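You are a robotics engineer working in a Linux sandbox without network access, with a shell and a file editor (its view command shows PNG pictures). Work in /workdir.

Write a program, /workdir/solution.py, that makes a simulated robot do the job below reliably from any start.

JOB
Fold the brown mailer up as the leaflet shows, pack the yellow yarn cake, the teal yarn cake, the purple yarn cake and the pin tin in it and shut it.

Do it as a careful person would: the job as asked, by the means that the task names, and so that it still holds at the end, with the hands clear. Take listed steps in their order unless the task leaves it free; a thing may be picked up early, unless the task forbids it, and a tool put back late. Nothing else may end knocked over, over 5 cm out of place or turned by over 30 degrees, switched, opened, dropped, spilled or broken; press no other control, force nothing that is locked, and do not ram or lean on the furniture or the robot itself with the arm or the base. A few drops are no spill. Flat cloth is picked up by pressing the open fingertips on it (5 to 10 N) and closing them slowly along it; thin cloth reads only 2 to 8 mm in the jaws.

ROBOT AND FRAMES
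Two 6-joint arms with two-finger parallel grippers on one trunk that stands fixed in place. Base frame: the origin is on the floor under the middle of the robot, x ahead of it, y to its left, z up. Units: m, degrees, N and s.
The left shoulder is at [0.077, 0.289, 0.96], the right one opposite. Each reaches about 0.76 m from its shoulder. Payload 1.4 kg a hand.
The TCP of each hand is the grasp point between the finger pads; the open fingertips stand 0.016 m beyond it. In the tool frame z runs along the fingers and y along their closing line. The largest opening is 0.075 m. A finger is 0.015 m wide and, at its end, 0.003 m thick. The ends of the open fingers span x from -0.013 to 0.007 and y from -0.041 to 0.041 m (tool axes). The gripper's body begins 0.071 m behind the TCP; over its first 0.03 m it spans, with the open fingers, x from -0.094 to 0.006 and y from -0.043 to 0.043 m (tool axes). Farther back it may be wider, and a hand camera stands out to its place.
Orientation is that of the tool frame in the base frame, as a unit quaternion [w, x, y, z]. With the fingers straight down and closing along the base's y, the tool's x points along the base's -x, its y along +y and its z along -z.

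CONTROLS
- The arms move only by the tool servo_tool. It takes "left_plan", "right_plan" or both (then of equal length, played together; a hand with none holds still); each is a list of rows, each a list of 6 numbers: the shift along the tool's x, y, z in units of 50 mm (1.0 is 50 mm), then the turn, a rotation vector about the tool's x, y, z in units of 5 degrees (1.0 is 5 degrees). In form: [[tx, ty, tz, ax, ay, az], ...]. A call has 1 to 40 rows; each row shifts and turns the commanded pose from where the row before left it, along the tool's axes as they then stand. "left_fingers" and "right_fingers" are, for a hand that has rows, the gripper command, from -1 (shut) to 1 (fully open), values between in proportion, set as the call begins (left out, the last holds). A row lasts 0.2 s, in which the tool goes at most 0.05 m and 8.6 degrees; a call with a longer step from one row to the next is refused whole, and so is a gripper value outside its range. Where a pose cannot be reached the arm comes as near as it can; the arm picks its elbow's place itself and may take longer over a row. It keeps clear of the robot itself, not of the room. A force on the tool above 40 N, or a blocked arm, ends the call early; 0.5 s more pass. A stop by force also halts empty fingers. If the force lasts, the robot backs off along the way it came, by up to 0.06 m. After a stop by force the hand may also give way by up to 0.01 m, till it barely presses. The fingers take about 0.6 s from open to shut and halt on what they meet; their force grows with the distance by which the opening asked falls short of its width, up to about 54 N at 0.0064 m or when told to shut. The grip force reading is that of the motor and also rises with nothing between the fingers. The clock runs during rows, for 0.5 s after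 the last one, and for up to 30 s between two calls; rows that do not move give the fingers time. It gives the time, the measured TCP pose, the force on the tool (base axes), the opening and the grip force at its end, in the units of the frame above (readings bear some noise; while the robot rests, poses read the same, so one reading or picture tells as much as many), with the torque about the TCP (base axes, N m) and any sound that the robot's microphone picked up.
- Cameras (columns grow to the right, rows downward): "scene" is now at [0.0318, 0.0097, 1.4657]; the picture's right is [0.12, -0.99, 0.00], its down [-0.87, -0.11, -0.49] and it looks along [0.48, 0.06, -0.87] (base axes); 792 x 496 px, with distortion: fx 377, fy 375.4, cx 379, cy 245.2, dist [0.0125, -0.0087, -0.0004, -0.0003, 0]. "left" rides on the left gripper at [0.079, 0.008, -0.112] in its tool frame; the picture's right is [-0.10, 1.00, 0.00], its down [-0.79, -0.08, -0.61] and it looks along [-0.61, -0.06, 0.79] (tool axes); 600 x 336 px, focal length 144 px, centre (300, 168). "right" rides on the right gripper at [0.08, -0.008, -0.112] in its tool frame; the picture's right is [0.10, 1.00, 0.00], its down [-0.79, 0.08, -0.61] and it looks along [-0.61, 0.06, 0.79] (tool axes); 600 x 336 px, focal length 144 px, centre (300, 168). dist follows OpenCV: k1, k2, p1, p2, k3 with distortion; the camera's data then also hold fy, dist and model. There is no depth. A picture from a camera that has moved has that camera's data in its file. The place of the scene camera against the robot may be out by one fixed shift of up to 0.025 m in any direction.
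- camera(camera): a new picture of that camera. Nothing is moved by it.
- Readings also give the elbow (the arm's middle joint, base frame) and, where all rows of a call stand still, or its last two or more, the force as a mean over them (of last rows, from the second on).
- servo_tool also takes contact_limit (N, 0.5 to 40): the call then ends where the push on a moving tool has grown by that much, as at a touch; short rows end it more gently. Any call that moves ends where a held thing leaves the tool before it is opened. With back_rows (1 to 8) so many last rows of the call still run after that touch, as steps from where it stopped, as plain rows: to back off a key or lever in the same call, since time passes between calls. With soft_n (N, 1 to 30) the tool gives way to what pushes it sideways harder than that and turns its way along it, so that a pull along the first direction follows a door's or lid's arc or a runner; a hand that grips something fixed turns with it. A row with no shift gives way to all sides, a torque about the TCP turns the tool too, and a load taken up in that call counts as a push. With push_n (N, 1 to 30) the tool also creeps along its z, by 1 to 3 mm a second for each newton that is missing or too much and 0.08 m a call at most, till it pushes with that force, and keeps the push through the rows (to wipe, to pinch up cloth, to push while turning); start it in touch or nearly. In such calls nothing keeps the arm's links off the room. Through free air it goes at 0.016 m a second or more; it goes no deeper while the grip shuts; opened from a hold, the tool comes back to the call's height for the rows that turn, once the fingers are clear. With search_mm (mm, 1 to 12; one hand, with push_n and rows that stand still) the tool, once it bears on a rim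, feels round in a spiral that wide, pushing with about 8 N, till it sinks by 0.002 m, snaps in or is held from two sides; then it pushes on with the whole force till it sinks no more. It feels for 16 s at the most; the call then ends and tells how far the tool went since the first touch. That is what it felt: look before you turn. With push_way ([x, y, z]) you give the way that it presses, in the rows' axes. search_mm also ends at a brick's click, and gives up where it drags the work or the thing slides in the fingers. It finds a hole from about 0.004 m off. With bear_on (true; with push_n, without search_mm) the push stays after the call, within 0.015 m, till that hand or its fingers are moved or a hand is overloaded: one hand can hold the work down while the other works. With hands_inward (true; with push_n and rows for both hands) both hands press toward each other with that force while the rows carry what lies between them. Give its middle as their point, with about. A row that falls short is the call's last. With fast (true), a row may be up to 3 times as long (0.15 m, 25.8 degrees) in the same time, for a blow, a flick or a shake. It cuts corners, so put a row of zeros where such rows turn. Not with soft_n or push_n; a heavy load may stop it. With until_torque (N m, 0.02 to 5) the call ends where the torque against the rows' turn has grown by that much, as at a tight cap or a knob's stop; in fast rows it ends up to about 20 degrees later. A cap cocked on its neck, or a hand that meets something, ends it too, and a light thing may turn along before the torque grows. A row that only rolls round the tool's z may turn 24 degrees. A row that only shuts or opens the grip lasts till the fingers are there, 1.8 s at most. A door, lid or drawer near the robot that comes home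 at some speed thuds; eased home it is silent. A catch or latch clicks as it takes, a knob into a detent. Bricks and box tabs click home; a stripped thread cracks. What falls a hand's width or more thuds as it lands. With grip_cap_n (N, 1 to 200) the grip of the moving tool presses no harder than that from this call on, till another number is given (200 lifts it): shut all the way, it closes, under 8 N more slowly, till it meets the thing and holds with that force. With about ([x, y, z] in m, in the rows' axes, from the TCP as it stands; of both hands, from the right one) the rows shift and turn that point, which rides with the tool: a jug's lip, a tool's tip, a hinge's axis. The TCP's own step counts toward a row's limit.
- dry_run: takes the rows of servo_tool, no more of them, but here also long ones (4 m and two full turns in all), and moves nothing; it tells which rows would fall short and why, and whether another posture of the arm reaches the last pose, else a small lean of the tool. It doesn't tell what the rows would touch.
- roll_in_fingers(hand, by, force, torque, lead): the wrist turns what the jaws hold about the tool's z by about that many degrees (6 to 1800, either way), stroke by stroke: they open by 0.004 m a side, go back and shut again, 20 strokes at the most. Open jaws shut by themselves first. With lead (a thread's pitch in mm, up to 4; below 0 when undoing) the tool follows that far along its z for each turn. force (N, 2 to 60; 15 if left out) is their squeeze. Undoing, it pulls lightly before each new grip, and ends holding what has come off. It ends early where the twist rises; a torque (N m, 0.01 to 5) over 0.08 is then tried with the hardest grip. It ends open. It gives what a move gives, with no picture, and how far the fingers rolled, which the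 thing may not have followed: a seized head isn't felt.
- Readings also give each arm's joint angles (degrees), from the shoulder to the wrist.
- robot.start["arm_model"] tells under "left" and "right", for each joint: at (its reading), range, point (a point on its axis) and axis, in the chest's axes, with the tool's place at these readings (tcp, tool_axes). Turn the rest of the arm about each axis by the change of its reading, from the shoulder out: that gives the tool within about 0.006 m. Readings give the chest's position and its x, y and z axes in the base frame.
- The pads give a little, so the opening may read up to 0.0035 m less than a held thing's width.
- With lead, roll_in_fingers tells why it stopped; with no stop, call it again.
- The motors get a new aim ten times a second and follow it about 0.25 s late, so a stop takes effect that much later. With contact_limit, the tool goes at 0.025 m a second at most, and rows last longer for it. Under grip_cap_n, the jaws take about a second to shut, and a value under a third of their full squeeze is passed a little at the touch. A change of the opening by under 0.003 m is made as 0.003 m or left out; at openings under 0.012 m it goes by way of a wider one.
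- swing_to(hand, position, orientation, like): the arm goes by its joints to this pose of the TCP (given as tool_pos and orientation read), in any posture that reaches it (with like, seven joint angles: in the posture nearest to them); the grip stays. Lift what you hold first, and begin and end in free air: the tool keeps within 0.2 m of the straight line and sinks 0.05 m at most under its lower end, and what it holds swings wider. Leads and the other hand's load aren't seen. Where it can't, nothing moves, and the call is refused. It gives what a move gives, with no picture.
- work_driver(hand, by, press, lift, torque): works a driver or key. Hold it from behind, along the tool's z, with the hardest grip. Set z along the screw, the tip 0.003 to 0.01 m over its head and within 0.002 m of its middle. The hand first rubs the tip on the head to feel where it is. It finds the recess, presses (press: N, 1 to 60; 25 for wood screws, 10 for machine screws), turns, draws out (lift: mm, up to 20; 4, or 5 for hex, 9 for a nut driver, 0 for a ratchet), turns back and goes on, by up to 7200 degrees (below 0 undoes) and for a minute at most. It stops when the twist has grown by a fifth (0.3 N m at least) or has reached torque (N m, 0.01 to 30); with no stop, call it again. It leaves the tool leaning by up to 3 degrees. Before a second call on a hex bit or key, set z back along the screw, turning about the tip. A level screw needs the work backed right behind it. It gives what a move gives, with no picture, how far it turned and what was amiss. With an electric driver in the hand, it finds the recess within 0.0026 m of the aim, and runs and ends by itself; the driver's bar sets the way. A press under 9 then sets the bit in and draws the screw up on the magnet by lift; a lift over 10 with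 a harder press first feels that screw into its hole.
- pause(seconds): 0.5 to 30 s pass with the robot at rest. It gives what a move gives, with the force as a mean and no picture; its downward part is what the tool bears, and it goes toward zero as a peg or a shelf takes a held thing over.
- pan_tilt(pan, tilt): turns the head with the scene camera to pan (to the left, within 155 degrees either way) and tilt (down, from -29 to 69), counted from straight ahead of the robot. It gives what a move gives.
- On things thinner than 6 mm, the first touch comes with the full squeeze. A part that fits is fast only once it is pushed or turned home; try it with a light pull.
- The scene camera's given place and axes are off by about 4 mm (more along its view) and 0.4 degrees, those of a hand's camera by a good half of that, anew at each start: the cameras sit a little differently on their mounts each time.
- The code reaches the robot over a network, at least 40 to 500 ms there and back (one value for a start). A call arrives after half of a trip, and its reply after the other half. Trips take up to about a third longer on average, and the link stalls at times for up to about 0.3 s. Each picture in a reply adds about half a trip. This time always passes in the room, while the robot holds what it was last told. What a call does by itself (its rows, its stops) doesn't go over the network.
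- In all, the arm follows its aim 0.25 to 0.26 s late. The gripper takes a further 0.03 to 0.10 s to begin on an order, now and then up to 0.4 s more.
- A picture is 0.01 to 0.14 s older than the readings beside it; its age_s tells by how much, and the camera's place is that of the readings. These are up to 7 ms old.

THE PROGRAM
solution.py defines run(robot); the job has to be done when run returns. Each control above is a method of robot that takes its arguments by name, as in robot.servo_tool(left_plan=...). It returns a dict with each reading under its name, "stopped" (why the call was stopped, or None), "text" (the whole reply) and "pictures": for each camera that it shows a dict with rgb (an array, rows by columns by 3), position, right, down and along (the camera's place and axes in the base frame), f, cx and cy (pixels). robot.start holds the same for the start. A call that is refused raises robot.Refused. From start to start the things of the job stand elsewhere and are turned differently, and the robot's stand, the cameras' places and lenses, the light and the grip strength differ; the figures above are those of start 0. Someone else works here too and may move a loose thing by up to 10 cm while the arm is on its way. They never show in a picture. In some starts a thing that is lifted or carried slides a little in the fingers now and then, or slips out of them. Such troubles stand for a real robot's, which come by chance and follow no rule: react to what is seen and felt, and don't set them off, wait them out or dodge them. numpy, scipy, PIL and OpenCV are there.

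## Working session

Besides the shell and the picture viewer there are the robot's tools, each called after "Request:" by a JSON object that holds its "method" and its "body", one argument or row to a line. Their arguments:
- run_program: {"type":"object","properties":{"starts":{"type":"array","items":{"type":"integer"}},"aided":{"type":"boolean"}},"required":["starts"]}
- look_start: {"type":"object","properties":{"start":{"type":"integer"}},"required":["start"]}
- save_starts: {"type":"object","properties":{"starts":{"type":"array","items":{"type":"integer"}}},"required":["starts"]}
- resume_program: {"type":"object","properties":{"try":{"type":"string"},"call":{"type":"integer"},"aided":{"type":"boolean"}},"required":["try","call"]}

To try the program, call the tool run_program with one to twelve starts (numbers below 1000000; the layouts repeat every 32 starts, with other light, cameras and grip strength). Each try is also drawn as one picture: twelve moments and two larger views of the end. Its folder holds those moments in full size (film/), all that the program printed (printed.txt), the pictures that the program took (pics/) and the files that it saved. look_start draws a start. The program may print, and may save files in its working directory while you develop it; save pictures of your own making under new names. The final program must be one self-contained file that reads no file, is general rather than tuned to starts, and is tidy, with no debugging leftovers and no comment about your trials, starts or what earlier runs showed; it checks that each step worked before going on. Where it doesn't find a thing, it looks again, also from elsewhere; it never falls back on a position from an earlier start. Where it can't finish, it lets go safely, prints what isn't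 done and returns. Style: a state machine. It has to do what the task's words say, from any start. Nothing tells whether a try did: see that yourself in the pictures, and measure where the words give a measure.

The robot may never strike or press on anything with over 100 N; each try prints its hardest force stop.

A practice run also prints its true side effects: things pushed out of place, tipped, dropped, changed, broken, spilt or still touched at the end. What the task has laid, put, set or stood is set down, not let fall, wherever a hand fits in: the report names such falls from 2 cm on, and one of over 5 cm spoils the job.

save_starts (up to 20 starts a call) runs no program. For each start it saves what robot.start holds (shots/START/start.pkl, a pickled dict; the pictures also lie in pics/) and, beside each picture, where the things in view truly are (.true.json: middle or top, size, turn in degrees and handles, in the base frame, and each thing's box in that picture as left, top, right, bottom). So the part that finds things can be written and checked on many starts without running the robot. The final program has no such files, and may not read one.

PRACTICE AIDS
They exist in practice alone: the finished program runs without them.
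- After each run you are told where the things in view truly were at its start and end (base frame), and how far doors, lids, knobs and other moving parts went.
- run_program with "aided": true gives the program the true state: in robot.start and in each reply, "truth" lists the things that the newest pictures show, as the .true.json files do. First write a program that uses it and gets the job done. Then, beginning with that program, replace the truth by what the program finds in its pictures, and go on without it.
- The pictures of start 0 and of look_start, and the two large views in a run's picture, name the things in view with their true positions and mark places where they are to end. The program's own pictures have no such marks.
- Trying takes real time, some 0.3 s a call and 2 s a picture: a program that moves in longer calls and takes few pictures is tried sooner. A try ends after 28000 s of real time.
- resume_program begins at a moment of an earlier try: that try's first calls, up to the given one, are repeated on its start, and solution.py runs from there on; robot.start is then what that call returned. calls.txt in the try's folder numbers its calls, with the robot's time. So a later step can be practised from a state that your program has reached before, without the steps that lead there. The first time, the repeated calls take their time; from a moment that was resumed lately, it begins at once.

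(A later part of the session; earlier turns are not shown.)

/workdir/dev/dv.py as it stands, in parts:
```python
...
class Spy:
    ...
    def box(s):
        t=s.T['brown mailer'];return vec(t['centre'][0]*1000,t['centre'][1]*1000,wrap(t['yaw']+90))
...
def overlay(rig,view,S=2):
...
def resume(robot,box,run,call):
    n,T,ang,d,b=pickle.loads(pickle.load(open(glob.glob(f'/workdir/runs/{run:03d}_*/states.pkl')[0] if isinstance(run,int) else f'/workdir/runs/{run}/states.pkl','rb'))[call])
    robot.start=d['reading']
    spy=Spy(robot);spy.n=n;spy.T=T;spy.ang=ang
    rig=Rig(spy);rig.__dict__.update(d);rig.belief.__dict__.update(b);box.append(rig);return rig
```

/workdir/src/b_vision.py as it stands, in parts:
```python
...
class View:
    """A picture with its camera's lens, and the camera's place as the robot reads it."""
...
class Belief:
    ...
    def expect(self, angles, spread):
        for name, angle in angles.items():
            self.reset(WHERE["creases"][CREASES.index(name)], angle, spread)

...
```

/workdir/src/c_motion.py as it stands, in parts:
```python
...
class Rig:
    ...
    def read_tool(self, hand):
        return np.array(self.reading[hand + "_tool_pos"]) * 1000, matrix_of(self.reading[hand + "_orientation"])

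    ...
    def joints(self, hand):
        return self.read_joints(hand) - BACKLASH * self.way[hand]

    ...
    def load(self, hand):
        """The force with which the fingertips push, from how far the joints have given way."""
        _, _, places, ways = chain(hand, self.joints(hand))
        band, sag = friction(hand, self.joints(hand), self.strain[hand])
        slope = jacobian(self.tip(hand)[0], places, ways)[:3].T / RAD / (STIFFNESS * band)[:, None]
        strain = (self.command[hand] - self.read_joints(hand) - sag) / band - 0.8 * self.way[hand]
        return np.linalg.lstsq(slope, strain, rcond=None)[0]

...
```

```bash
cd /workdir; cat src/f_fold.py src/g_pack.py src/h_lid.py
```

```text
# ---------------------------------------------------------------- folding

OTHER = {"left": "right", "right": "left"}
STOP = 140        # a crease goes no farther, and from there it springs back to about square
STANDING = 84
STIFF = {"front": 3.1, "back": 3.1, "lid": 2.8, "tuck": 2.6, "outer": 1.7, "inner": 1.7, "ear": 0.8, "wing": 1.1}


def bend(angles, name, angle, x, y, axes, rest=0, extra=0, opening=0, finger=None):
    """The aim at which a fingertip, on the outside of a panel at (x, y), holds its crease at this angle."""
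    frame, shift = panel_frames({**angles, name: angle})[name]
    _, point, axis, _ = PANELS[name]
    radius = np.linalg.norm(np.cross(vec(x, y, CARD / 2) - point, axis))
    force = spring(STIFF[name.split()[-1]], angle, rest) / radius + extra
    return *touching(frame @ vec(x, y, 0) + shift, -frame[:, 2], axes, opening, finger), force * frame[:, 2]


def lag(rig, hand, aim):
    """How far the fingertips stay short of an aim, along its push."""
    place, _, push = placed(rig, aim)[0]
    return (place - rig.tip(hand)[0]) @ unit(push[:3])


def crease_hard(rig, hand, aim, seconds=6):
    """Keep a crease at its stop till it has set; tells whether the fingertips really bear on it."""
    work(rig, hand, aim, least=3, hold=int(seconds * 5))
    print('  lag', round(lag(rig, hand, aim), 1), rig.load(hand))
    return abs(lag(rig, hand, aim)) < 9


def lift_off(rig, hand, distance=70):
    """Take the push off and draw the fingers back the way they point."""
    place, axes = rig.goal[hand]
    rig.move({hand: [(place, axes), (place + UP * 8, axes), (place + unit(UP - axes[:, 2]) * distance, axes)]},
             step=15, least=2, hold=0)


def park(rig, *hands):
    rig.move({hand: (vec(280, 330 * SIDE[hand], 940), DOWN) for hand in hands}, step=40)


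def pry_flap(rig, name, least):
    hand = "left" if name.startswith("left") else "right"
    crease, outward, length, axes, tilt = {
        "front": ((-54, 35, 0), (-1, 0, 0), 52.5, stance(hand, 8, 90, 90), 40),
        "wing": ((168, 87.2, 0), (0, 1, 0), 43.8, stance(hand, 30), 30),
        "inner": ((0, 158.1, 0), (0, 1, 0), 50.4, stance(hand), 42)}[name.split()[-1]]
    for _ in range(4):
        print(pry(rig, hand, sided(hand, *crease), sided(hand, *outward), length, axes, tilt), end=' ')
        A(rig, name, hand);rig.view('scene');relocate(rig)
        if rig.robot.ang[name] > least:
            return


def pry_flaps(rig):
    for name, least in (("front", 24), ("right wing", 9), ("right inner", 9), ("left inner", 9)):
        pry_flap(rig, name, least)
        if "inner" in name:
            park(rig, name.split()[0])


def raise_back(rig):
    hand, scoop = "right", stance("right", 62, 75, -15)

    def under(x, y, z):
        return touching(sided(hand, x, y, z), UP, scoop, 72, -UP)

    def lifted(angle, radius, y=64):
        return bend({}, "back", angle, 54 + radius, -y, ry(-min(0.5 * angle, 40)) @ scoop, opening=72, finger=-UP)

    def pushed(angle, radius=46, y=68, toward=90, extra=0):
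        return bend({}, "back", angle, 54 + radius, -y, stance(hand, 52, toward, toward - 90), 50, extra)

    work(rig, hand, under(150, 165, 40), 72, step=30)
    hold_down(rig, "left", -25, 30, stance("left", 42, 0, 90))
    work(rig, hand, under(150, 143, 0.5), step=10)
    work(rig, hand, [under(150, 110, 0.5), (*under(148, 64, 1.5), sided(hand, 0, -1.5, 0))], step=6)
    work(rig, hand, [lifted(angle, radius) for angle, radius in ((10, 92), (25, 85), (40, 78), (57, 70), (75, 65),
                                                                 (90, 62), (105, 62))], step=8, hold=10)
    print('  lag', lag(rig, hand, lifted(105, 62)), rig.load(hand))
    work(rig, hand, [lifted(75, 65), lifted(50, 70)[:2], lifted(35, 80)[:2], lifted(35, 80, 150)[:2]], step=12)
    work(rig, hand, pushed(6, 95, 160, 80), 0, step=12)
    work(rig, hand, [pushed(6, 95, toward=80), pushed(30, 65), pushed(55, 52)] +
         [pushed(angle) for angle in (75, 90, 105, 120, STOP)], step=10)
    crease_hard(rig, hand, pushed(STOP, extra=3))
    work(rig, hand, [pushed(120), pushed(100)[:2], pushed(65)[:2], pushed(55, 60, 170)[:2]], step=12)
    lift_off(rig, hand)
    lift_off(rig, "left")
    park(rig, *HANDS)


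def swing_front(rig, rest):
    """Pinch the front wall and turn it about its crease, as far as the raised lid leaves room for the hand."""
    hand, first = "right", max(60, rest + 10)
    inward, up = ry(first) @ UP, ry(first) @ vec(-1, 0, 0)
    edge = on_panel({"front": rest}, "front", -106.5, -58)
    depth = min(22, (edge[2] - 11) / up[2])
    across = depth * np.tan((first - rest) * RAD)

    def gripping(angle):
        return on_panel({"front": angle}, "front", depth - 106.5, -58), ry(angle - 90) @ stance(hand, 35, 90, 90)

    around, axes = edge + inward * (across / 2 + 3) - up * depth, gripping(first)[1]
    work(rig, hand, (around - axes[:, 2] * 55, axes), across + 24, step=30)
    work(rig, hand, (around, axes), step=8)
    rig.settle([hand], 2, 2)
    br(rig,hand,'around');A(rig,'',hand)
    work(rig, hand, gripping(first), 0, least=4, hold=4, grip_cap_n=30)
    held = rig.width(hand)
    br(rig,hand,'shut');A(rig,'',hand)
    work(rig, hand, [(*gripping(angle), -UP) for angle in (80, 95, 108)], step=15, hold=20)
    br(rig,hand,'110');A(rig,'',hand)
    work(rig, hand, [gripping(angle) for angle in (90, 65)], step=15, hold=0)
    work(rig, hand, gripping(63), 24, grip_cap_n=200)
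    lift_off(rig, hand)
    return held


def crease_front(rig):
    hand = "right"

    def pushed(angle, extra=0):
        return bend({}, "front", angle, -54 - 42, -32, stance(hand, 45, np.interp(angle, (60, 100), (55, 90)), 90), 55, extra)

    work(rig, hand, above(pushed(38), 50), 0, step=30)
    hold_down(rig, "left", 10, 25, stance("left", 42, 90, 90))
    work(rig, hand, pushed(38), step=10)
    work(rig, hand, [pushed(angle) for angle in (60, 80, 100, 120, STOP)], step=8)
    crease_hard(rig, hand, pushed(STOP, extra=10), 10)
    work(rig, hand, [pushed(120), pushed(100)[:2], pushed(72)[:2]], step=12)
    lift_off(rig, hand)
    lift_off(rig, "left")
    park(rig, *HANDS)


def front_grip(hand, angle):
    return on_panel({"front": angle}, "front", -84, SIDE[hand] * 38), ry(angle - 90) @ stance(hand, 35, 90, 90)


def hold_front(rig, hand, rest):
    """Pinch the front wall and press it on the table: that holds the mailer and keeps the wall from sagging."""
    grip = front_grip(hand, rest)
    work(rig, hand, above(grip, 55), 28, step=30)
    work(rig, hand, grip, step=10)
    rig.settle([hand], 1, 3)
    work(rig, hand, grip, 0, hold=7, grip_cap_n=20)
    br(rig,hand,'pinch');A(rig,'',hand)
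    work(rig, hand, (*front_grip(hand, 87), -8 * UP), least=3)
    br(rig,hand,'down');A(rig,'',hand)


def let_go(rig, hand, opening=30):
    """Take the push off, open the fingers and draw them back."""
    rig.move({hand: rig.tip(hand)}, least=3, hold=1)
    rig.move({hand: rig.goal[hand]}, {hand: opening}, hold=3, grip_cap_n=200)
    lift_off(rig, hand)


EAR_STANCES = {"front": (vec(38, 55, 90), vec(48, 100, 90)), "back": (vec(56, 100, 10), vec(53, 55, -35))}


EAR_PATH = ((-28, 18), (0, 18), (30, 18), (60, 18), (90, 18), (112, 18), (STOP, 17), (115, 16), (95, 16), (62, 16))


def ear_aims(hand, wall, walls):
    """The fingertips slide down the ear as they fold it, so that their drag keeps its wall from leaning out."""
    first, last = EAR_STANCES[wall]
    aims = []
    for angle, height in EAR_PATH:
        axes = stance(hand, *first + (last - first) * np.clip(angle / 90, 0, 1))
        x = (54 + height) * (1 if wall == "back" else -1)
        aims.append(bend(walls, f"{hand} {wall} ear", angle, x, SIDE[hand] * 133, axes, 0 if len(aims) < 7 else 80,
                         1 if wall == 'front' and angle == STOP else 0))
    return aims


def fold_ear(rig, hand, wall, walls):
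    aims = ear_aims(hand, wall, walls)
    work(rig, hand, [(aims[0][0] - aims[0][1][:, 2] * 50, aims[0][1]), aims[0]], 0, step=25)
    work(rig, hand, aims[1:7], step=8, hold=0)
    A(rig,'ear',hand)
    crease_hard(rig, hand, aims[6], 5)
    work(rig, hand, aims[7:], step=8)
    lift_off(rig, hand)


def rolled(hand, outer, roll):
    """The creases of a side: the outer wall's, and the two at its top, which share the roll."""
    rim = np.interp(roll, (25, 90), (0, 35))
    return {hand + " outer": outer, hand + " rim": rim, hand + " inner": roll - rim}


def side_aim(hand, outer, roll, radius, tilt, lean, opening, finger, force=0.8, x=0):
    """The aim at which one fingertip holds the side so far rolled up, bearing on its inner wall."""
    frame, shift = panel_frames(rolled(hand, outer, roll))[hand + " inner"]
    axes = rx(-SIDE[hand] * tilt) @ stance(hand, lean)
    place = frame @ sided(hand, x, 158.1 + radius, 0) + shift
    return *touching(place, -frame[:, 2], axes, opening, sided(hand, 0, finger, 0)), force * frame[:, 2]


def raise_side_path(hand, most=88):
    scoop = rx(-SIDE[hand] * 62) @ stance(hand, 18)
    under = [touching(sided(hand, 0, y, z), UP, scoop, 60, -UP) for y, z in ((228, 40), (222, 1.5), (190, 1.5))]
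    rising = [side_aim(hand, outer, roll, 30, 62, lean, 60, 1)
              for outer, roll, lean in ((10, 22, 18), (25, 28, 18), (45, 36, 20), (68, 46, 24), (most, 56, 28))]
    leaving = [side_aim(hand, outer, roll, 30, 62, 28, 60, 1, 0) for outer, roll in ((68, 46), (50, 38), (30, 30))]
    return under, rising, leaving


ROLL = [  # outer wall, roll, the hand's tilt and lean, its opening
    [(40, 24, 50, 36, 48), (57, 24, 48, 38, 48), (75, 28, 42, 40, 48), (88, 45, 36, 42, 48), (89, 70, 30, 42, 48),
     (90, 92, 22, 42, 48), (90, 108, 15, 42, 48)],
    [(90, 130, 8, 42, 40)], [(90, 148, 3, 42, 31)], [(90, 163, 0, 42, 22)]]


def roll_stage(rig, hand, stage):
    aims = [side_aim(hand, outer, roll, 37, tilt, lean, opening, -1, 2 if 40 < roll < 120 else 1)
            for outer, roll, tilt, lean, opening in stage]
    if len(aims) > 1:
        work(rig, hand, above(aims[0], 50)[0:2], stage[0][4], step=30)
        work(rig, hand, side_aim(hand, 25, 24, 37, 50, 36, 48, -1)[:2], step=15)
    work(rig, hand, aims, stage[-1][4], step=8, hold=3)
    br(rig,hand,stage[-1]);A(rig,'',OTHER[hand])


def twist_aim(hand, twist, down, torque):
    """The aim of a pinch on the doubled side wall that is turned inwards by this angle.

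    The outer pad bears on the wall's top while the inner fingertip drags the inner wall down.
    """
    sine, cosine, thick = np.sin(twist * RAD), np.cos(twist * RAD), 9.8
    axes = rx(SIDE[hand] * twist) @ stance(hand, 38)
    depth = (22 + thick * sine) / cosine
    opening = thick * cosine + depth * sine
    place = sided(hand, 0, 99.7 - thick, 57.6 - depth) + sided(hand, 0, cosine, sine) * opening / 2
    return place, axes, vec(0, 0, -down, SIDE[hand] * torque, 0, 0)


def latch_side(rig, hand):
    """Twist the pinch until the tabs click into the floor, and let the creases set there."""
    clicks = rig.clicks
    work(rig, hand, [twist_aim(hand, twist, 12, torque) for twist, torque in ((10, 1000), (17, 1500), (24, 1800), (32, 2000))],
         least=3, hold=30)
    br(rig,hand,'twisted');A(rig,'',hand)
    work(rig, hand, twist_aim(hand, 32, 3, 2000), least=3, hold=0)
    br(rig,hand,'eased');A(rig,'',hand)
    work(rig, hand, [twist_aim(hand, 32, 3, 2000), twist_aim(hand, 28, 0, 0), twist_aim(hand, 5, 0, 0)], 38, least=2, hold=0)
    return rig.clicks > clicks


# ---------------------------------------------------------------- packing

SLOTS = [(20, 57), (-3, 19), (20, -19), (-3, -57)]


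def around(foot, height, axes, up=UP):
    """The pose in which the fingers' ends lie along the upper part of a round thing that stands at foot."""
    return foot + up * max(height - 9, 13) + axes[:, 2] * 8, axes


def slot_pose(hand, slot, height):
    """The hand keeps away from the lid by tipping what goes to the back of the tray."""
    tip = ry(-18 if slot[0] > 0 else -10)
    return around(vec(*slot, CARD + 21 * abs(tip[2, 0])), height, tip @ stance(hand, 25, 90, 90), tip[:, 2])


def pack(rig, hand, foot, height, slot, axes):
    grip = around(foot, height, axes)
    rig.move({hand: above(grip, 70)}, {hand: 70}, step=30)
    rig.move({hand: grip}, step=10)
    rig.settle([hand], 1.5, 2)
    rig.move({hand: grip}, {hand: 0}, hold=8, grip_cap_n=6)
    br(rig,hand,'grip')
    goal = slot_pose(hand, slot, height)
    short = goal[0] - vec(0, 5 * (slot != SLOTS[0]), 0), goal[1]
    way = placed(rig, [(sided(hand, -25, 240, 80), goal[1]), (sided(hand, -25, 120, 80), goal[1]), above(short, 64)])
    rig.move({hand: [above(grip, 68), *way]}, step=20, carrying=True)
    rig.settle([hand], 1.5, 2)
    br(rig,hand,'over')
    work(rig, hand, [above(short, 2), above(goal, 1)], step=8, carrying=True)
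    br(rig,hand,'low')
    work(rig, hand, (*goal, -0.8 * UP), least=2)
    br(rig,hand,'down')
    work(rig, hand, goal, rig.width(hand) + 7, hold=3, grip_cap_n=200)
    work(rig, hand, [above(goal, 50), (goal[0] + sided(hand, -30, 30, 100), goal[1])], step=15, hold=0)


# ---------------------------------------------------------------- the lid

TRAY = {"front": 90, "back": 90, **{f"{hand} {name}": 90 for hand in HANDS
                                    for name in ("front ear", "back ear", "outer", "rim", "inner")}}


def tuck_grip(hand, lid=0, tuck=0):
    angles = {**TRAY, "lid": lid, "tuck": tuck}
    return on_panel(angles, "tuck", 211.5 + 22, SIDE[hand] * 10), ry(-lid - tuck) @ stance(hand, 46, 90, 90)


WING_PATH = (-20, 0, 30, 60, 90, 120, 153, 120, 95, 62)


def wing_aims(hand):
    first, last = vec(56, 88, 0), vec(53, 55, -35)
    return [bend(TRAY, hand + " wing", angle, 170, SIDE[hand] * 123, stance(hand, *first + (last - first) * np.clip(angle / 90, 0, 1)),
                 0 if i < 7 else 80) for i, angle in enumerate(WING_PATH)]


def straddle(hand, lid, tuck, tilt, force=1.0):
    """The aim at which the front fingertip holds the tuck flap so far folded, the other one behind the lid."""
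    angles = {**TRAY, "lid": lid, "tuck": tuck}
    frame, shift = panel_frames(angles)["tuck"]
    axes = ry(-tilt) @ stance(hand, np.interp(tilt, (-20, 30), (38, 15)), 90, 90)
    place = frame @ vec(211.5 + 28, 0, 0) + shift
    push = force * spring(STIFF["tuck"], tuck, 38) / (28 * np.sin(tuck * RAD)) * unit(vec(54, 0, 54.6) - place)
    return *touching(place, -frame[:, 2], axes, STRADDLE, vec(-1, 0, 0)), push


STRADDLE = 36


def hold_tuck(rig, hand):
    """Pinch the upright tuck flap and press down on it: that holds the lid and the tray."""
    grip = tuck_grip(hand)
    work(rig, hand, above(grip, 50), 40, step=30)
    work(rig, hand, grip, step=10)
    rig.settle([hand], 1.5, 2)
    work(rig, hand, grip, 0, hold=7, grip_cap_n=200)
    work(rig, hand, (*grip, -6 * UP), least=3)
    br(rig,hand,'tuck');A(rig,'',hand)


def fold_wing(rig, hand):
    aims = wing_aims(hand)
    work(rig, hand, [(aims[0][0] + sided(hand, 0, 35, 0), aims[0][1]), aims[0]], 0, step=25)
    work(rig, hand, aims[1:7], step=8, hold=0)
    br(rig,hand,'wing');br(rig,OTHER[hand],'');A(rig,'',hand)
    rig.settle([hand], 1.5, 3);br(rig,hand,'wing')
    rig.robot.pause(seconds=5);A(rig,'',hand)
    work(rig, hand, aims[7:], step=8)
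    lift_off(rig, hand)


def hold_side(rig, hand):
    """Pinch a finished side wall near the front and press it on the table."""
    grip = sided(hand, -16, 94.8, 37), stance(hand, 48)
    work(rig, hand, above(grip, 55), 34, step=30)
    work(rig, hand, grip, step=10)
    rig.settle([hand], 1.5, 2)
    work(rig, hand, grip, 0, hold=7, grip_cap_n=12)
    work(rig, hand, (*grip, -8 * UP), least=3)
    br(rig,hand,'side');A(rig,'',hand)


def turn_tuck(rig, hand):
    def turned(tuck, rest=0):
        return *tuck_grip(hand, 1, tuck), vec(spring(STIFF["tuck"], tuck, rest) / 104, 0, -1.5)

    work(rig, hand, [turned(0), turned(30), turned(55), turned(74)], step=12, hold=20)
    br(rig,hand,'turned');A(rig,'',hand)
    work(rig, hand, turned(39, 39), step=12)
    br(rig,hand,'back');A(rig,'',hand)


def roll_tuck(rig, hand):
    first = straddle(hand, 2, 28, -15, 0)
    work(rig, hand, above(first, 30), STRADDLE, step=20)
    for a in ((2,28,-15,0),(4,50,-16),(6,70,-18),(9,90,-20),(12,112,-20)):
        work(rig, hand, straddle(hand,*a), step=6)
        br(rig,hand,a);A(rig,'',OTHER[hand])
    rig.settle([hand], 1.5, 3)
    br(rig,hand,'settled');A(rig,'',hand)
    work(rig, hand, straddle(hand, 12, 112, -20), STRADDLE - 3, hold=3)
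    work(rig, hand, straddle(hand, 12, 112, -20, 0), least=3)
    br(rig,hand,'free');A(rig,'',hand)


def lower_lid(rig, hand):
    for lid in (25,40,55,64,72):
        place, axes, _ = straddle(hand, lid, 112, lid - 32)
        work(rig, hand, (place, axes, ry(-lid) @ vec(-spring(STIFF["lid"], lid) / 85, 0, 0)), step=8)
        br(rig,hand,lid);A(rig,'','right')
```

```bash
cd /workdir; cat dev/dv.py dev/ck.py dev/mont.py
```

```text
import sys,glob,pickle,time,os
for _f in sorted(glob.glob('/workdir/src/*.py')): exec(compile(open(_f).read(),_f,'exec'))
np.set_printoptions(precision=1,suppress=True,linewidth=200)
TN={'front wall':'front','back wall':'back','lid':'lid','tuck flap':'tuck'}
for a in HANDS: TN.update({a+' outer wall':a+' outer',a+' wall top':a+' rim',a+' inner wall':a+' inner',a+' front ear':a+' front ear',a+' back ear':a+' back ear',a+' lid wing':a+' wing'})
SHORT={n:(n if ' ' not in n else n[0].upper()+''.join(w[0] for w in n.split()[1:])) for n in CREASES}
class Spy:
    """wraps robot; keeps truth"""
    def __init__(s,robot):
        s.r=robot;s.start=robot.start;s.Refused=robot.Refused;s.T={};s.ang={};s.fresh={};s.n=0;s.note(robot.start)
    def note(s,r):
        tr=r.get('truth') or []
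        if isinstance(tr,dict): tr=tr['things']
        if tr: s.fresh={}
        for t in tr:
            n=t['name'].replace('brown mailer ','');s.T[n]=t
            if n in TN: s.ang[TN[n]]=s.fresh[TN[n]]=t['now']
        ex=[l for l in r['text'].split('\n') if l and not l.startswith(('time','left_','right_','chest','head','left joints','right joints','truth','camera','picture','stops so'))]
        if (ex or r['stopped']) and not r.get('pictures'): print(f'   ![{s.n}]',r['stopped'],[e[:160] for e in ex])
    def __getattr__(s,k):
        f=getattr(s.r,k)
        def g(**kw):
            r=f(**kw);s.n+=1;s.note(r);return r
        return g
    def box(s):
        t=s.T['brown mailer'];return vec(t['centre'][0]*1000,t['centre'][1]*1000,wrap(t['yaw']+90))
    def say(s):
        t=s.T['brown mailer']
        return f"box{s.box()} z{t['centre'][2]*1000-720:.0f} t{t['tilt']} "+' '.join(f'{SHORT[n]}:{s.fresh[n]:.0f}' for n in CREASES if n in s.fresh and abs(s.fresh[n])>.5)
def show(rig,h,tag=''):
    o,F=rig.belief.box();p,R=rig.tip(h);g=rig.goal[h]
    print(f"[{rig.robot.n}] {tag} {h[0]} p{F.T@(p-o)} d{F.T@(p-g[0])} r{np.round(F.T@rotvec(R@g[1].T))} F{np.round(rig.force(h))} w{rig.width(h):.1f} e{rig.command[h]-rig.read_joints(h)}")
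def overlay(rig,view,S=2):
    b=rig.belief;pose=b.camera_on_box(view)
    im=cv2.resize(view.rgb,None,fx=S,fy=S,interpolation=cv2.INTER_CUBIC).clip(0,255).astype(np.uint8)
    for n,(Q,o) in panel_frames(b.angles()).items():
        W=clip_near(np.c_[PANELS[n][3],np.full(len(PANELS[n][3]),1.5)]@Q.T+o,pose)
        if len(W): cv2.polylines(im,[np.round(((view.project(W,pose)+.5)*S-.5)*8).astype(np.int32)],True,(0,0,255),1,cv2.LINE_AA,3)
    if hasattr(b,'last'):
        for p in b.last['targets']: cv2.circle(im,tuple(np.round((p+.5)*S-.5).astype(int)),1,(0,255,0),-1)
    return im
def save_rig(rig,name):
    pickle.dump((rig.robot.n,rig.robot.T,rig.robot.ang,{k:v for k,v in rig.__dict__.items() if k not in('robot','belief')},rig.belief.__dict__),open(f'/workdir/dev/st_{name}.pkl','wb'));print('SAVED',name,'call',rig.robot.n)
def load_rig(robot,name,cls=None):
    n,T,ang,d,b=pickle.load(open(f'/workdir/dev/st_{name}.pkl','rb'))
    start=robot.start
    if 'left_tool_pos' not in start: robot.start=d['reading']
    spy=Spy(robot);spy.n=n;spy.T=T;spy.ang=ang
    rig=(cls or Rig)(spy);d['push']={h:np.r_[d.get('push',{}).get(h,()),np.zeros(6)][:6] for h in HANDS};rig.__dict__.update(d);rig.belief.__dict__.update(b);return rig
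def W(rig,p,R):
    o,F=rig.belief.box();return o+F@np.array(p,float),F@R
PARKS={'left':(vec(260,350,960),DOWN),'right':(vec(260,-350,960),DOWN)}
def calibrate(rig):
    b=rig.belief
    for h in HANDS:
        p,R=PARKS[h];q=np.roll(Rotation.from_matrix(R).as_quat(),1)
        rig.reading=rig.robot.swing_to(hand=h,position=list(p/1000),orientation=list(q));rig.command[h]=solve_arm(h,(p+R@TIP,R),rig.read_joints(h))[0]
    rig.reading=rig.robot.pan_tilt(pan=0,tilt=62)
    v=rig.view('scene');b.reset(WHERE['box'],rig.robot.box(),[1,1,.3]);b.reset(WHERE['table'],720,.1)
    print('scene',b.update(v,(20,12,8,5,3,2.5)),b['scene camera'])
    for h,s in SIDE.items():
        out=[]
        for p,R in [((20,110,110),rz(-30)),((70,40,60),ry(-25)@rz(-70)),((-20,30,50),rx(-30)@rz(-90)),((30,140,50),rx(-30)@rz(0)),((60,20,50),rx(-25)@ry(-20)@rz(20)),((-20,60,60),ry(15)@rz(-20))]:
            M=np.diag([1,s,1.]);rig.move({h:W(rig,M@p,M@R@M@DOWN)},{h:0},step=30,hold=3)
            out.append(round(float(b.update(rig.view(h),(25,16,10,6,4,2.5) if not out else (10,6,4,2.5))),2))
        print(h,out,b[h],b[h+' camera'])
        rig.move({h:PARKS[h]},step=30)
def peek(rig,tag='',cam='scene'):
    v=rig.view(cam);print(f'[{rig.robot.n}] {tag}',rig.robot.say());return v
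def br(rig,h,tag,off=0):
    o,F=rig.belief.box();p,R=rig.tip(h);g=rig.goal[h]
    print(f"{tag} {h[0]}{F.T@(p+R[:,1]*off-o)} d{np.round(F.T@(p-g[0]))} L{F.T@rig.load(h)} w{rig.width(h):.1f}",end=' | ')

def ang(rig,tag,*names):
    rig.view('scene');print(f'[{rig.robot.n}]',tag,{SHORT[n]:rig.robot.fresh.get(n) for n in names},rig.robot.box())

def relocate(rig):
    rig.belief.reset(WHERE['box'],rig.robot.box(),[1,1,.3])
def A(rig,tag='',cam='scene'):
    rig.view(cam);print(f'[{rig.robot.n}]',tag,rig.robot.say())

import atexit
SNAPS={}
def snap(rig):
    if isinstance(rig.robot,Spy):
        d={k:v for k,v in rig.__dict__.items() if k not in('robot','belief')}
        d['reading']={k:v for k,v in d['reading'].items() if k not in('pictures','truth')}
        SNAPS[rig.robot.n]=pickle.dumps((rig.robot.n,rig.robot.T,rig.robot.ang,d,{k:v for k,v in rig.belief.__dict__.items() if k!='last'}))
def _hook(name):
    f=getattr(Rig,name)
    def g(self,*a,**k):
        snap(self);return f(self,*a,**k)
    setattr(Rig,name,g)
for _n in('move','view','settle'): _hook(_n)
def dev(f):
    def run(robot):
        box=[]
        try: f(robot,box)
        except Failure as e: print('FAILURE',e)
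        finally:
            if box and sys.exc_info()[0] is None: snap(box[0]);print('END call',box[0].robot.n)
            pickle.dump(SNAPS,open('states.pkl','wb'))
    return run
def resume(robot,box,run,call):
    n,T,ang,d,b=pickle.loads(pickle.load(open(glob.glob(f'/workdir/runs/{run:03d}_*/states.pkl')[0] if isinstance(run,int) else f'/workdir/runs/{run}/states.pkl','rb'))[call])
    robot.start=d['reading']
    spy=Spy(robot);spy.n=n;spy.T=T;spy.ang=ang
    rig=Rig(spy);rig.__dict__.update(d);rig.belief.__dict__.update(b);box.append(rig);return rig
# clearance checker (dev only)
exec(open('/workdir/dev/dv.py').read())
def _t(z): return np.interp(z,[-76,-36,0],[27,10,3])
def _xs(z): return np.interp(z,[-69,-51,0],[-94,-50,-7])
def finger_pts(w):
    P=[]
    for z in np.r_[0:-70:-4]:
        xs=np.linspace(6,_xs(z),max(3,int((6-_xs(z))/6)))
        for s in(1,-1):
            for x in xs:
                P+= [(x,s*w/2,z),(x,s*(w/2+_t(z)),z)]
    return np.array(P)
def box_pts(lo,hi,st=10):
    g=[np.linspace(a,b,max(2,int((b-a)/st)+1)) for a,b in zip(lo,hi)]
    P=np.stack(np.meshgrid(*g),-1).reshape(-1,3)
    return P[((P==np.array(lo))|(P==np.array(hi))).any(1)]
BODY=box_pts((-94,-47,-111),(7,47,-71))
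_a=np.linspace(0,2*np.pi,16,endpoint=False)
BODY=np.r_[BODY,[(-44+34*np.cos(a),34*np.sin(a),z) for a in _a for z in (-120,-135,-150,-165)]]
def cam_pts(h):
    s=SIDE[h];return np.r_[box_pts((74,s*8-14,-153),(102,s*8+14,-125),7),[(x,0,-139-(88-x)*.15) for x in range(0,80,6)]]
_sph=np.array([unit(v) for v in np.random.RandomState(0).randn(60,3)])
FIELD={}
for n,(p,c,a,o) in PANELS.items():
    m=np.ones((900,900),np.uint8);cv2.fillPoly(m,[np.round((o+450)*8).astype(np.int32)],0,shift=3)
    FIELD[n]=cv2.distanceTransform(m,cv2.DIST_L2,5)
ORIGIN=vec(388,-22,720)
def parts(h,pose,w,origin=None):
    origin=ORIGIN if origin is None else origin
    p,R=pose;q,miss=solve_arm(h,(p+origin,R))
    pl=chain(h,q)[2]-origin
    f=finger_pts(w)
    out={'tip':f[f[:,2]>-13]@R.T+p,'fing':f[f[:,2]<=-13]@R.T+p,'body':BODY@R.T+p,'cam':cam_pts(h)@R.T+p,
         'wrist':np.concatenate([pl[j]+r*_sph for j,r in((3,42),(4,42),(5,34))]),
         'arm':np.concatenate([pl[2]+(pl[3]-pl[2])*k+35*_sph for k in(0,.2,.4,.6,.8)])}
    return out,q,miss
def clear(pts,angles,skip=()):
    res={}
    fr=panel_frames(angles)
    for part,P in pts.items():
        if part!='tip': res[part,'table']=P[:,2].min()-(0 if part!='fing' else -8)
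        for n,(Q,o) in fr.items():
            if n in skip or (part,n) in skip: continue
            L=(P-o)@Q;ij=np.clip(np.round(L[:,:2]+450).astype(int),0,899)
            d=np.hypot(FIELD[n][ij[:,1],ij[:,0]],np.maximum(np.abs(L[:,2]-1.5)-1.5,0))
            res[part,n]=d.min()
        if part in('wrist','body','cam'):
            B=P+ORIGIN;dx=B[:,0]-155;dz=B[:,2]-880;res[part,'plate']=(np.hypot(np.maximum(dx,0),np.maximum(dz,0))+np.minimum(np.maximum(dx,dz),0)).min()-(15 if part=='cam' else 0)-12
    return res
def hands_gap(a,b):
    from scipy.spatial import cKDTree
    return cKDTree(np.concatenate(list(a.values()))).query(np.concatenate(list(b.values())))[0].min()
def margin(q): return np.minimum(q-JOINT_LOW,JOINT_HIGH-q)
def rep(h,pose,w,angles,lim=8,tag='',other=None,skip=()):
    pts,q,miss=parts(h,pose,w);c=clear(pts,angles,skip)
    s=' '.join(f'{a}/{SHORT.get(b,b)}:{d:.0f}' for (a,b),d in sorted(c.items(),key=lambda t:t[1]) if d<lim)
    print(tag,f'q{np.round(q).astype(int)}','MISS %.0f'%miss if miss>1 else '',s,'gap%.0f'%hands_gap(pts,other) if other else '');return pts
def draw(angles,hands,views=((0,0),(90,0),(0,90)),S=1.3,size=400):
    ims=[]
    for az,el in views:
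        V=rx(-90+el)@rz(90-az) ; im=np.full((size,size,3),255,np.uint8)
        def pr(P):
            L=(np.asarray(P)-(20,0,70))@V.T;return np.stack([size/2+S*L[...,0],size/2-S*L[...,1]],-1)
        for n,(Q,o) in panel_frames(angles).items():
            Wp=np.c_[PANELS[n][3],np.full(len(PANELS[n][3]),1.5)]@Q.T+o
            cv2.polylines(im,[np.round(pr(Wp)).astype(np.int32)],True,(30,90,160),1,cv2.LINE_AA)
        for pts,col in zip(hands,((200,0,0),(0,140,0))):
            for k,P in pts.items():
                for u in pr(P): cv2.circle(im,tuple(np.round(u).astype(int)),0,col if k not in('wrist','arm') else (170,170,170),-1)
        ims.append(im)
    return np.hstack(ims)
def score(h,pose,w,angles,other=None,skip=(),cap=25):
    pts,q,miss=parts(h,pose,w);c=clear(pts,angles,skip)
    v=[d+(5 if a in('tip','fing') else 0) for (a,b),d in c.items()]+[margin(q).min()*1.5-miss*3]
    if other: v.append(hands_gap(pts,other)-4)
    return np.minimum(v,cap)
def search(f,lo,hi,n=150,rounds=5,seed=0,x0=None):
    rs=np.random.RandomState(seed);lo,hi=np.array(lo,float),np.array(hi,float)
    def val(x):
        v=np.concatenate(f(*x));return v.min()-0.02*np.maximum(12-v,0).sum()
    X=lo+(hi-lo)*rs.rand(n,len(lo))
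    if x0 is not None: X[0]=x0
    V=np.array([val(x) for x in X])
    for r in range(rounds):
        top=X[np.argsort(-V)[:5]];Y=np.clip(np.repeat(top,n//15,0)+rs.randn(5*(n//15),len(lo))*(hi-lo)*0.1*0.65**r,lo,hi)
        X=np.r_[X,Y];V=np.r_[V,[val(x) for x in Y]]
    for i in np.argsort(-V)[:4]: print(np.round(X[i]),round(V[i],1))
    return X[V.argmax()]
import sys,glob,os
from PIL import Image, ImageDraw
# usage: mont.py run cols scale [crop l,t,r,b] names...
runs=sorted(glob.glob('/workdir/runs/*'),key=lambda p:int(os.path.basename(p).split('_')[0]))
run=runs[int(sys.argv[1])] if sys.argv[1].startswith('-') else glob.glob(f'/workdir/runs/{int(sys.argv[1]):03d}_*')[0]
cols=int(sys.argv[2]);sc=float(sys.argv[3]);names=sys.argv[4:];crop=None
if ',' in names[0]: crop=tuple(map(int,names[0].split(',')));names=names[1:]
fs=[]
for n in names:
    sl=slice(None)
    if ':' in n:
        n,*a=n.split(':'); sl=slice(*[int(x) if x else None for x in a])
    fs+=sorted(glob.glob(f'{run}/pics/*{n}*.png'),key=lambda p:int(os.path.basename(p).split('_')[0]))[sl]
ims=[]
for f in fs:
    im=Image.open(f).convert('RGB')
    if crop and ('scene' in f or not any('scene' in g for g in fs)): im=im.crop(crop)
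    k=sc if not ims or 'scene' in f else ims[0].width/im.width;im=im.resize((int(im.width*k),int(im.height*k)),Image.LANCZOS); ImageDraw.Draw(im).text((3,3),os.path.basename(f)[:-4],fill=(255,0,0)); ims.append(im)
w=max(i.width for i in ims);h=max(i.height for i in ims)
M=Image.new('RGB',(w*min(cols,len(ims)),h*((len(ims)+cols-1)//cols)))
for i,im in enumerate(ims): M.paste(im,(i%cols*w,i//cols*h))
M.save('/workdir/dev/m.png'); print(run,M.size,len(ims))
```

```bash
cd /workdir; ls runs | tail -5; cat runs/080_start12/printed.txt | cut -c1-330; ls runs/080_start12 runs/080_start12/pics | tail -40; python3 dev/mont.py 80 2 1.0 right:-2 left:-1
```

```text
076_start12
077_start12
078_start12
079_start12
080_start12
turned l[ 31.9  12.7 163.1] d[ 1.  3. -2.] L[ 0.5 -0.1 -1.7] w2.1 | [518]  box[398. -16.   5.] z2 t0 front:90 back:89 lid:2 tuck:74 Lw:94 Ro:90 Rr:81 Ri:99 Rfe:90 Rw:79
back l[ 41.8  10.8 175.1] d[ 4.  1. -1.] L[-3.6  2.4  1. ] w2.1 | [520]  box[398. -16.   5.] z2 t0 front:90 tuck:41 Lw:94 Ro:90 Rr:81 Ri:99 Rfe:90 Rbe:90 Rw:79
[524]  box[398. -16.   5.] z1 t0 front:90 back:90 tuck:40 Lw:94 Ro:90 Rr:81 Ri:99 Rfe:90 Rw:79
(2, 28, -15, 0) l[ 60.    1.8 178.1] d[ 0.  2. -3.] L[-0.2 -0.2  0.1] w36.0 | [527]  box[398. -16.   5.] z1 t0 front:90 back:90 lid:1 tuck:40 Lw:94 Ro:90 Rr:81 Ri:99 Rfe:90 Rw:79
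(4, 50, -16) l[ 48.4   1.7 172.2] d[ 2.  2. -2.] L[-0.3  0.  -0.7] w36.0 | [529]  box[398. -16.   5.] z1 t0 front:90 back:91 lid:6 tuck:42 Lw:94 Ro:90 Rr:81 Ri:99 Rfe:90 Rw:79
(6, 70, -18) l[ 37.8   1.4 163.5] d[ 2.  1. -1.] L[ 0.6 -0.4 -2.9] w36.0 | [531]  box[398. -16.   5.] z1 t0 front:90 back:91 lid:9 tuck:53 Lw:94 Ro:90 Rr:81 Ri:99 Rfe:90 Rw:79
(9, 90, -20) l[ 29.5   2.  156.8] d[2. 2. 5.] L[ 1.5 -1.2 -4.6] w36.0 | [533]  box[398. -16.   5.] z1 t0 front:90 back:91 lid:13 tuck:61 Lw:94 Ro:90 Rr:81 Ri:99 Rfe:90 Rw:79
(12, 112, -20) l[ 29.1   2.2 154.2] d[ 5.  2. 16.] L[  2.4  -4.1 -12.2] w36.4 | [535]  box[398. -16.   5.] z1 t0 front:90 back:91 lid:13 tuck:61 Lw:94 Ro:90 Rr:81 Ri:99 Rfe:90 Rw:79
settled l[ 26.7   0.8 150.8] d[ 2.  1. 12.] L[  1.5 -10.5 -26.3] w36.7 | [539]  box[398. -16.   5.] z1 t0 front:90 back:91 lid:13 tuck:61 Lw:94 Ro:90 Rr:81 Ri:99 Rfe:90 Rw:79
free l[ 26.2   0.  157.5] d[ 2.  0. 19.] L[-0.  -3.  -6.3] w32.9 | [542]  box[398. -16.   5.] z1 t0 front:90 back:92 lid:14 tuck:58 Lw:94 Ro:90 Rr:81 Ri:99 Rfe:90 Rw:79
[547]  box[396. -19.   5.] z1 t0 back:92 lid:15 tuck:48 Lr:78 Li:101 Lw:94 Ro:90 Rr:80 Ri:99 Rw:79
25 l[ -2.5  -2.9 143.3] d[-9. -3. 14.] L[ 1.6 -1.7 -5.9] w32.9 | [549]  box[396. -19.   5.] z1 t0 front:90 back:92 lid:29 tuck:61 Lr:78 Lw:94 Ro:90 Rr:80 Ri:99 Rw:81
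40 l[ -6.3  -3.6 137.3] d[ 4. -4. 23.] L[ 2.  -3.1 -8.9] w32.5 | [551]  box[396. -19.   5.] z1 t0 front:90 back:91 lid:32 tuck:84 Lr:78 Lw:94 Ro:90 Rr:86 Ri:95 Rw:82
55 l[-10.  -10.2 114.9] d[ 14. -10.  19.] L[ 0.1 -1.  -6.1] w33.3 | [553]  box[396. -19.   5.] z1 t0 front:90 back:91 lid:32 tuck:122 Lr:78 Lw:94 Ro:90 Rr:86 Ri:94 Rw:82
64 l[ -9.6 -10.4 109.4] d[ 19. -10.  26.] L[-0.9 -0.9 -6.3] w33.3 | [555]  box[396. -19.   5.] z1 t0 front:90 back:91 lid:48 tuck:124 Lr:78 Lw:94 Ro:90 Rr:91 Ri:88 Rw:88
72 l[-35.2  -7.5  70.7] d[-3. -7. -0.] L[ 0.6  0.7 -1.4] w33.3 | [557]  box[396. -19.   5.] z1 t0 front:90 back:92 lid:69 tuck:113 Lr:78 Li:101 Lw:94 Rr:91 Ri:88 Rw:88
END call 557
pics
printed.txt
solution.py
states.pkl

runs/080_start12/pics:
597_right.json
597_right.png
599_left.json
599_left.png
601_left.json
601_left.png
605_left.json
605_left.png
608_right.json
608_right.png
610_right.json
610_right.png
612_right.json
612_right.png
614_right.json
614_right.png
616_right.json
616_right.png
620_left.json
620_left.png
623_left.json
623_left.png
629_right.json
629_right.png
631_right.json
631_right.png
633_right.json
633_right.png
635_right.json
635_right.png
637_right.json
637_right.png
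639_right.json
639_right.png
/workdir/runs/080_start12 (1200, 2352) 14
```

View /workdir/dev/m.png

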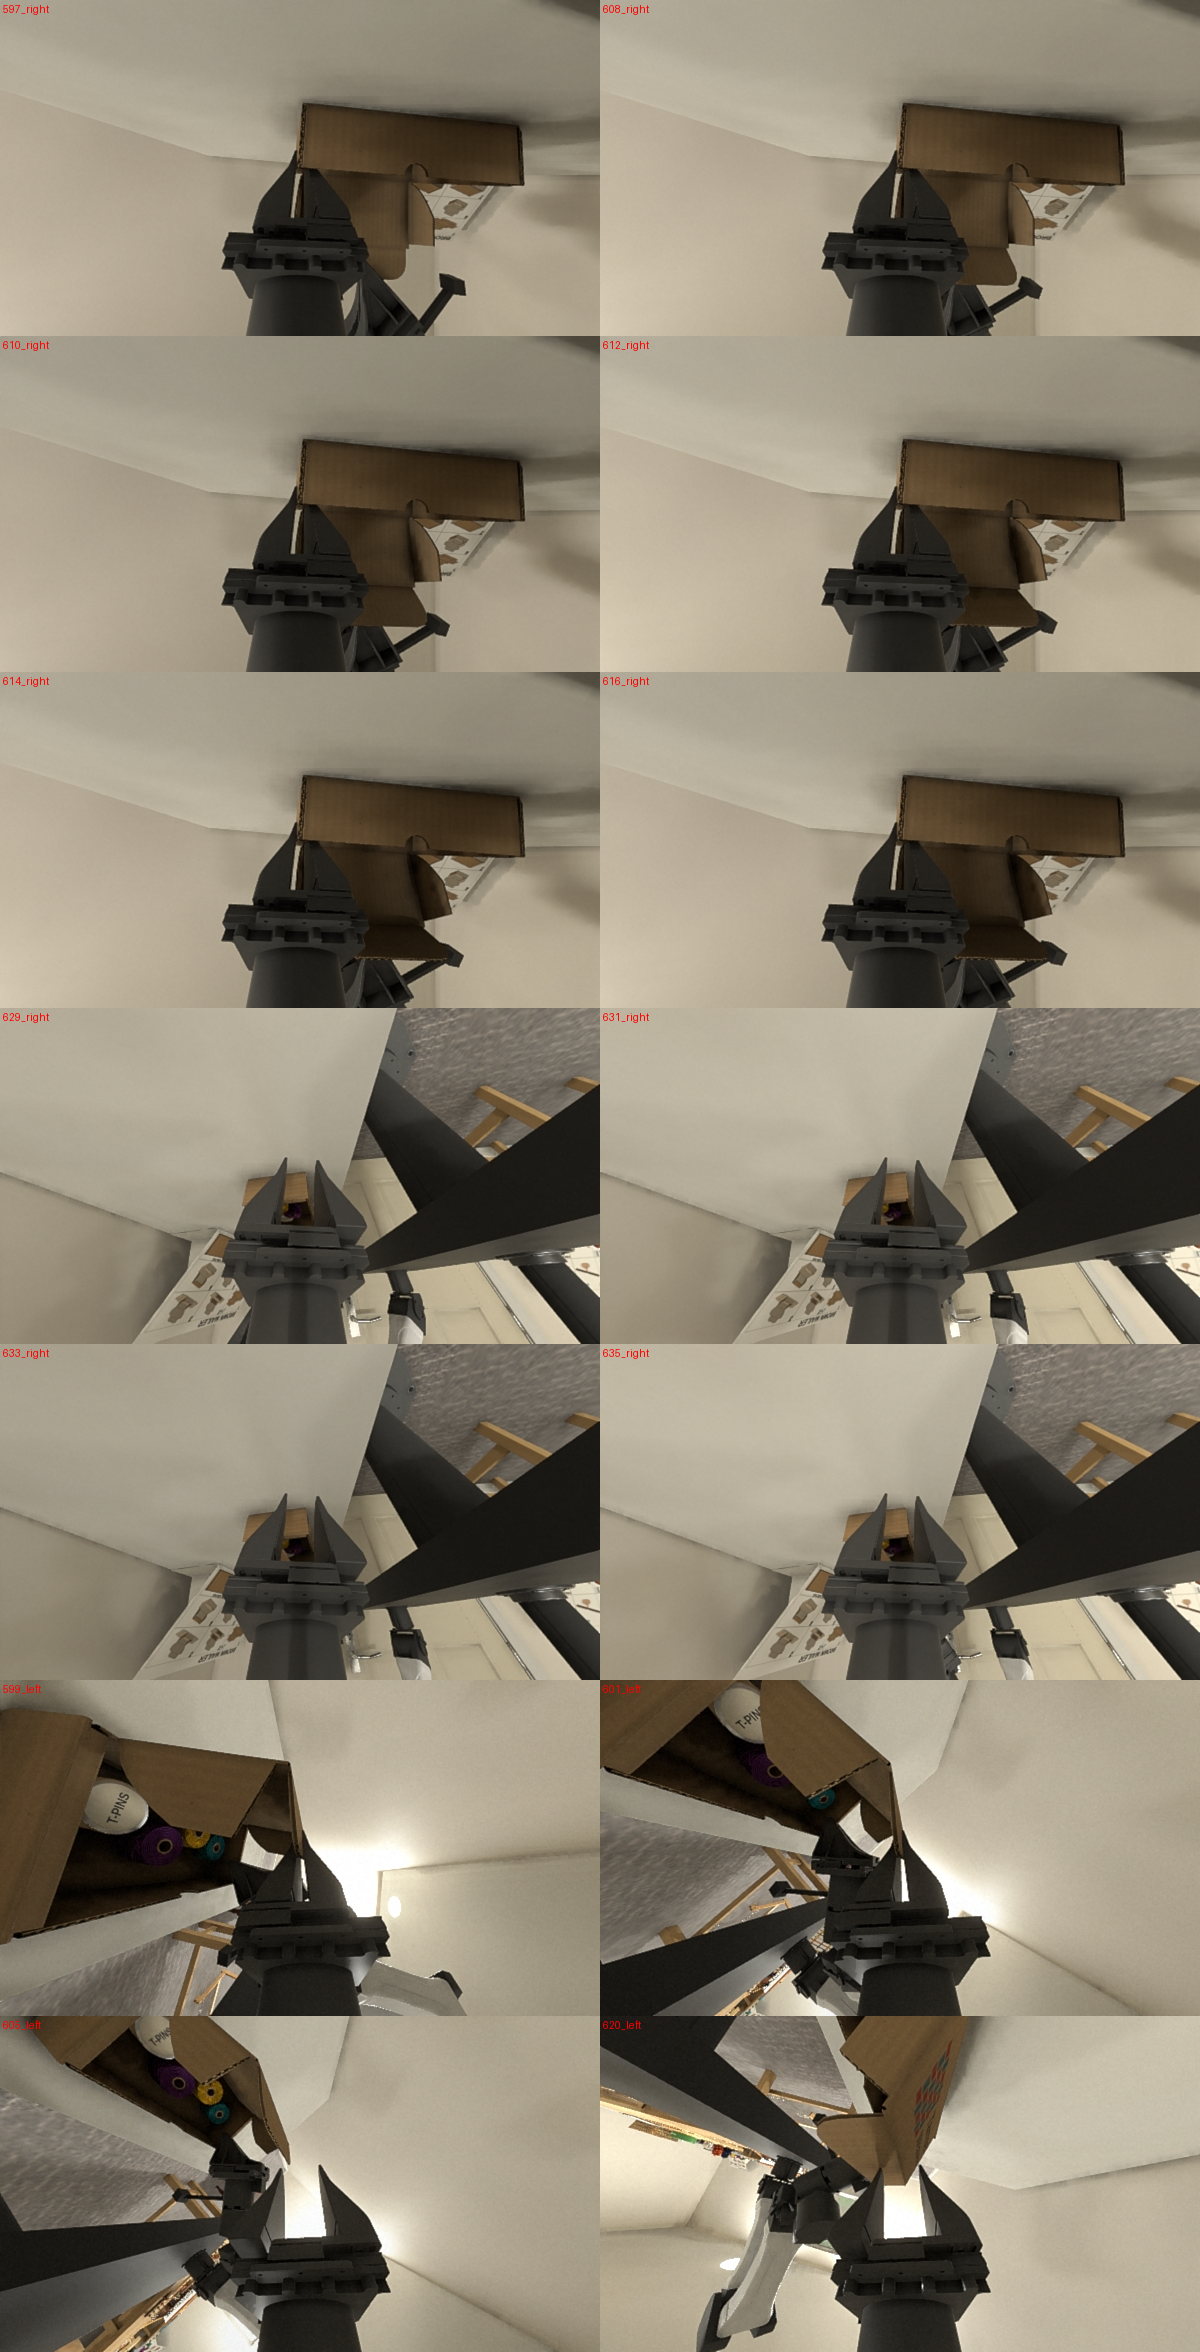

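```bash
cd /workdir; cat > dev/ov.py <<'E'
exec(open('/workdir/dev/ck.py').read())
import json
from PIL import Image
def load_view(path):
    d=json.load(open(path[:-4]+'.json'));d['rgb']=np.array(Image.open(path).convert('RGB'));return d
class Fake:
    start=None;Refused=Exception
def rig_at(run,call):
    f=Fake();b=[];return resume(f,b,run,call)
def view_at(rig,path):
    name=path[:-4].split('_')[-1];v=View(name,load_view(path))
    if name in HANDS: v.read_tool,v.joints=rig.read_tool(name),rig.joints(name)
    return v
E
cat > /tmp/a.py <<'E'
exec(open('/workdir/dev/ov.py').read())
rig=rig_at(80,539);print(rig.robot.ang,rig.belief['box'],rig.robot.box())
v=view_at(rig,'/workdir/runs/080_start12/pics/620_left.png')
rig.belief.expect({**TRAY,**rig.robot.ang},1)
im=overlay(rig,v,4)
Image.fromarray(im[0:1000,700:1700]).save('/workdir/dev/m.png')
print(rig.joints('left'))
E
python3 /tmp/a.py
```

```text
{'right front ear': 89.5, 'right rim': 81.4, 'right inner': 99.1, 'right outer': 89.9, 'right back ear': 89.5, 'front': 89.7, 'back': 91.4, 'right wing': 79.3, 'lid': 13.2, 'left front ear': 89.5, 'left inner': 101.4, 'left rim': 77.7, 'left outer': 89.6, 'left back ear': 89.5, 'left wing': 94.4, 'tuck': 60.6} [398. -16.   5.] [398. -16.   5.]
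[ 29.3  43.2  71.1  52.1  47.5 -44.5]
```

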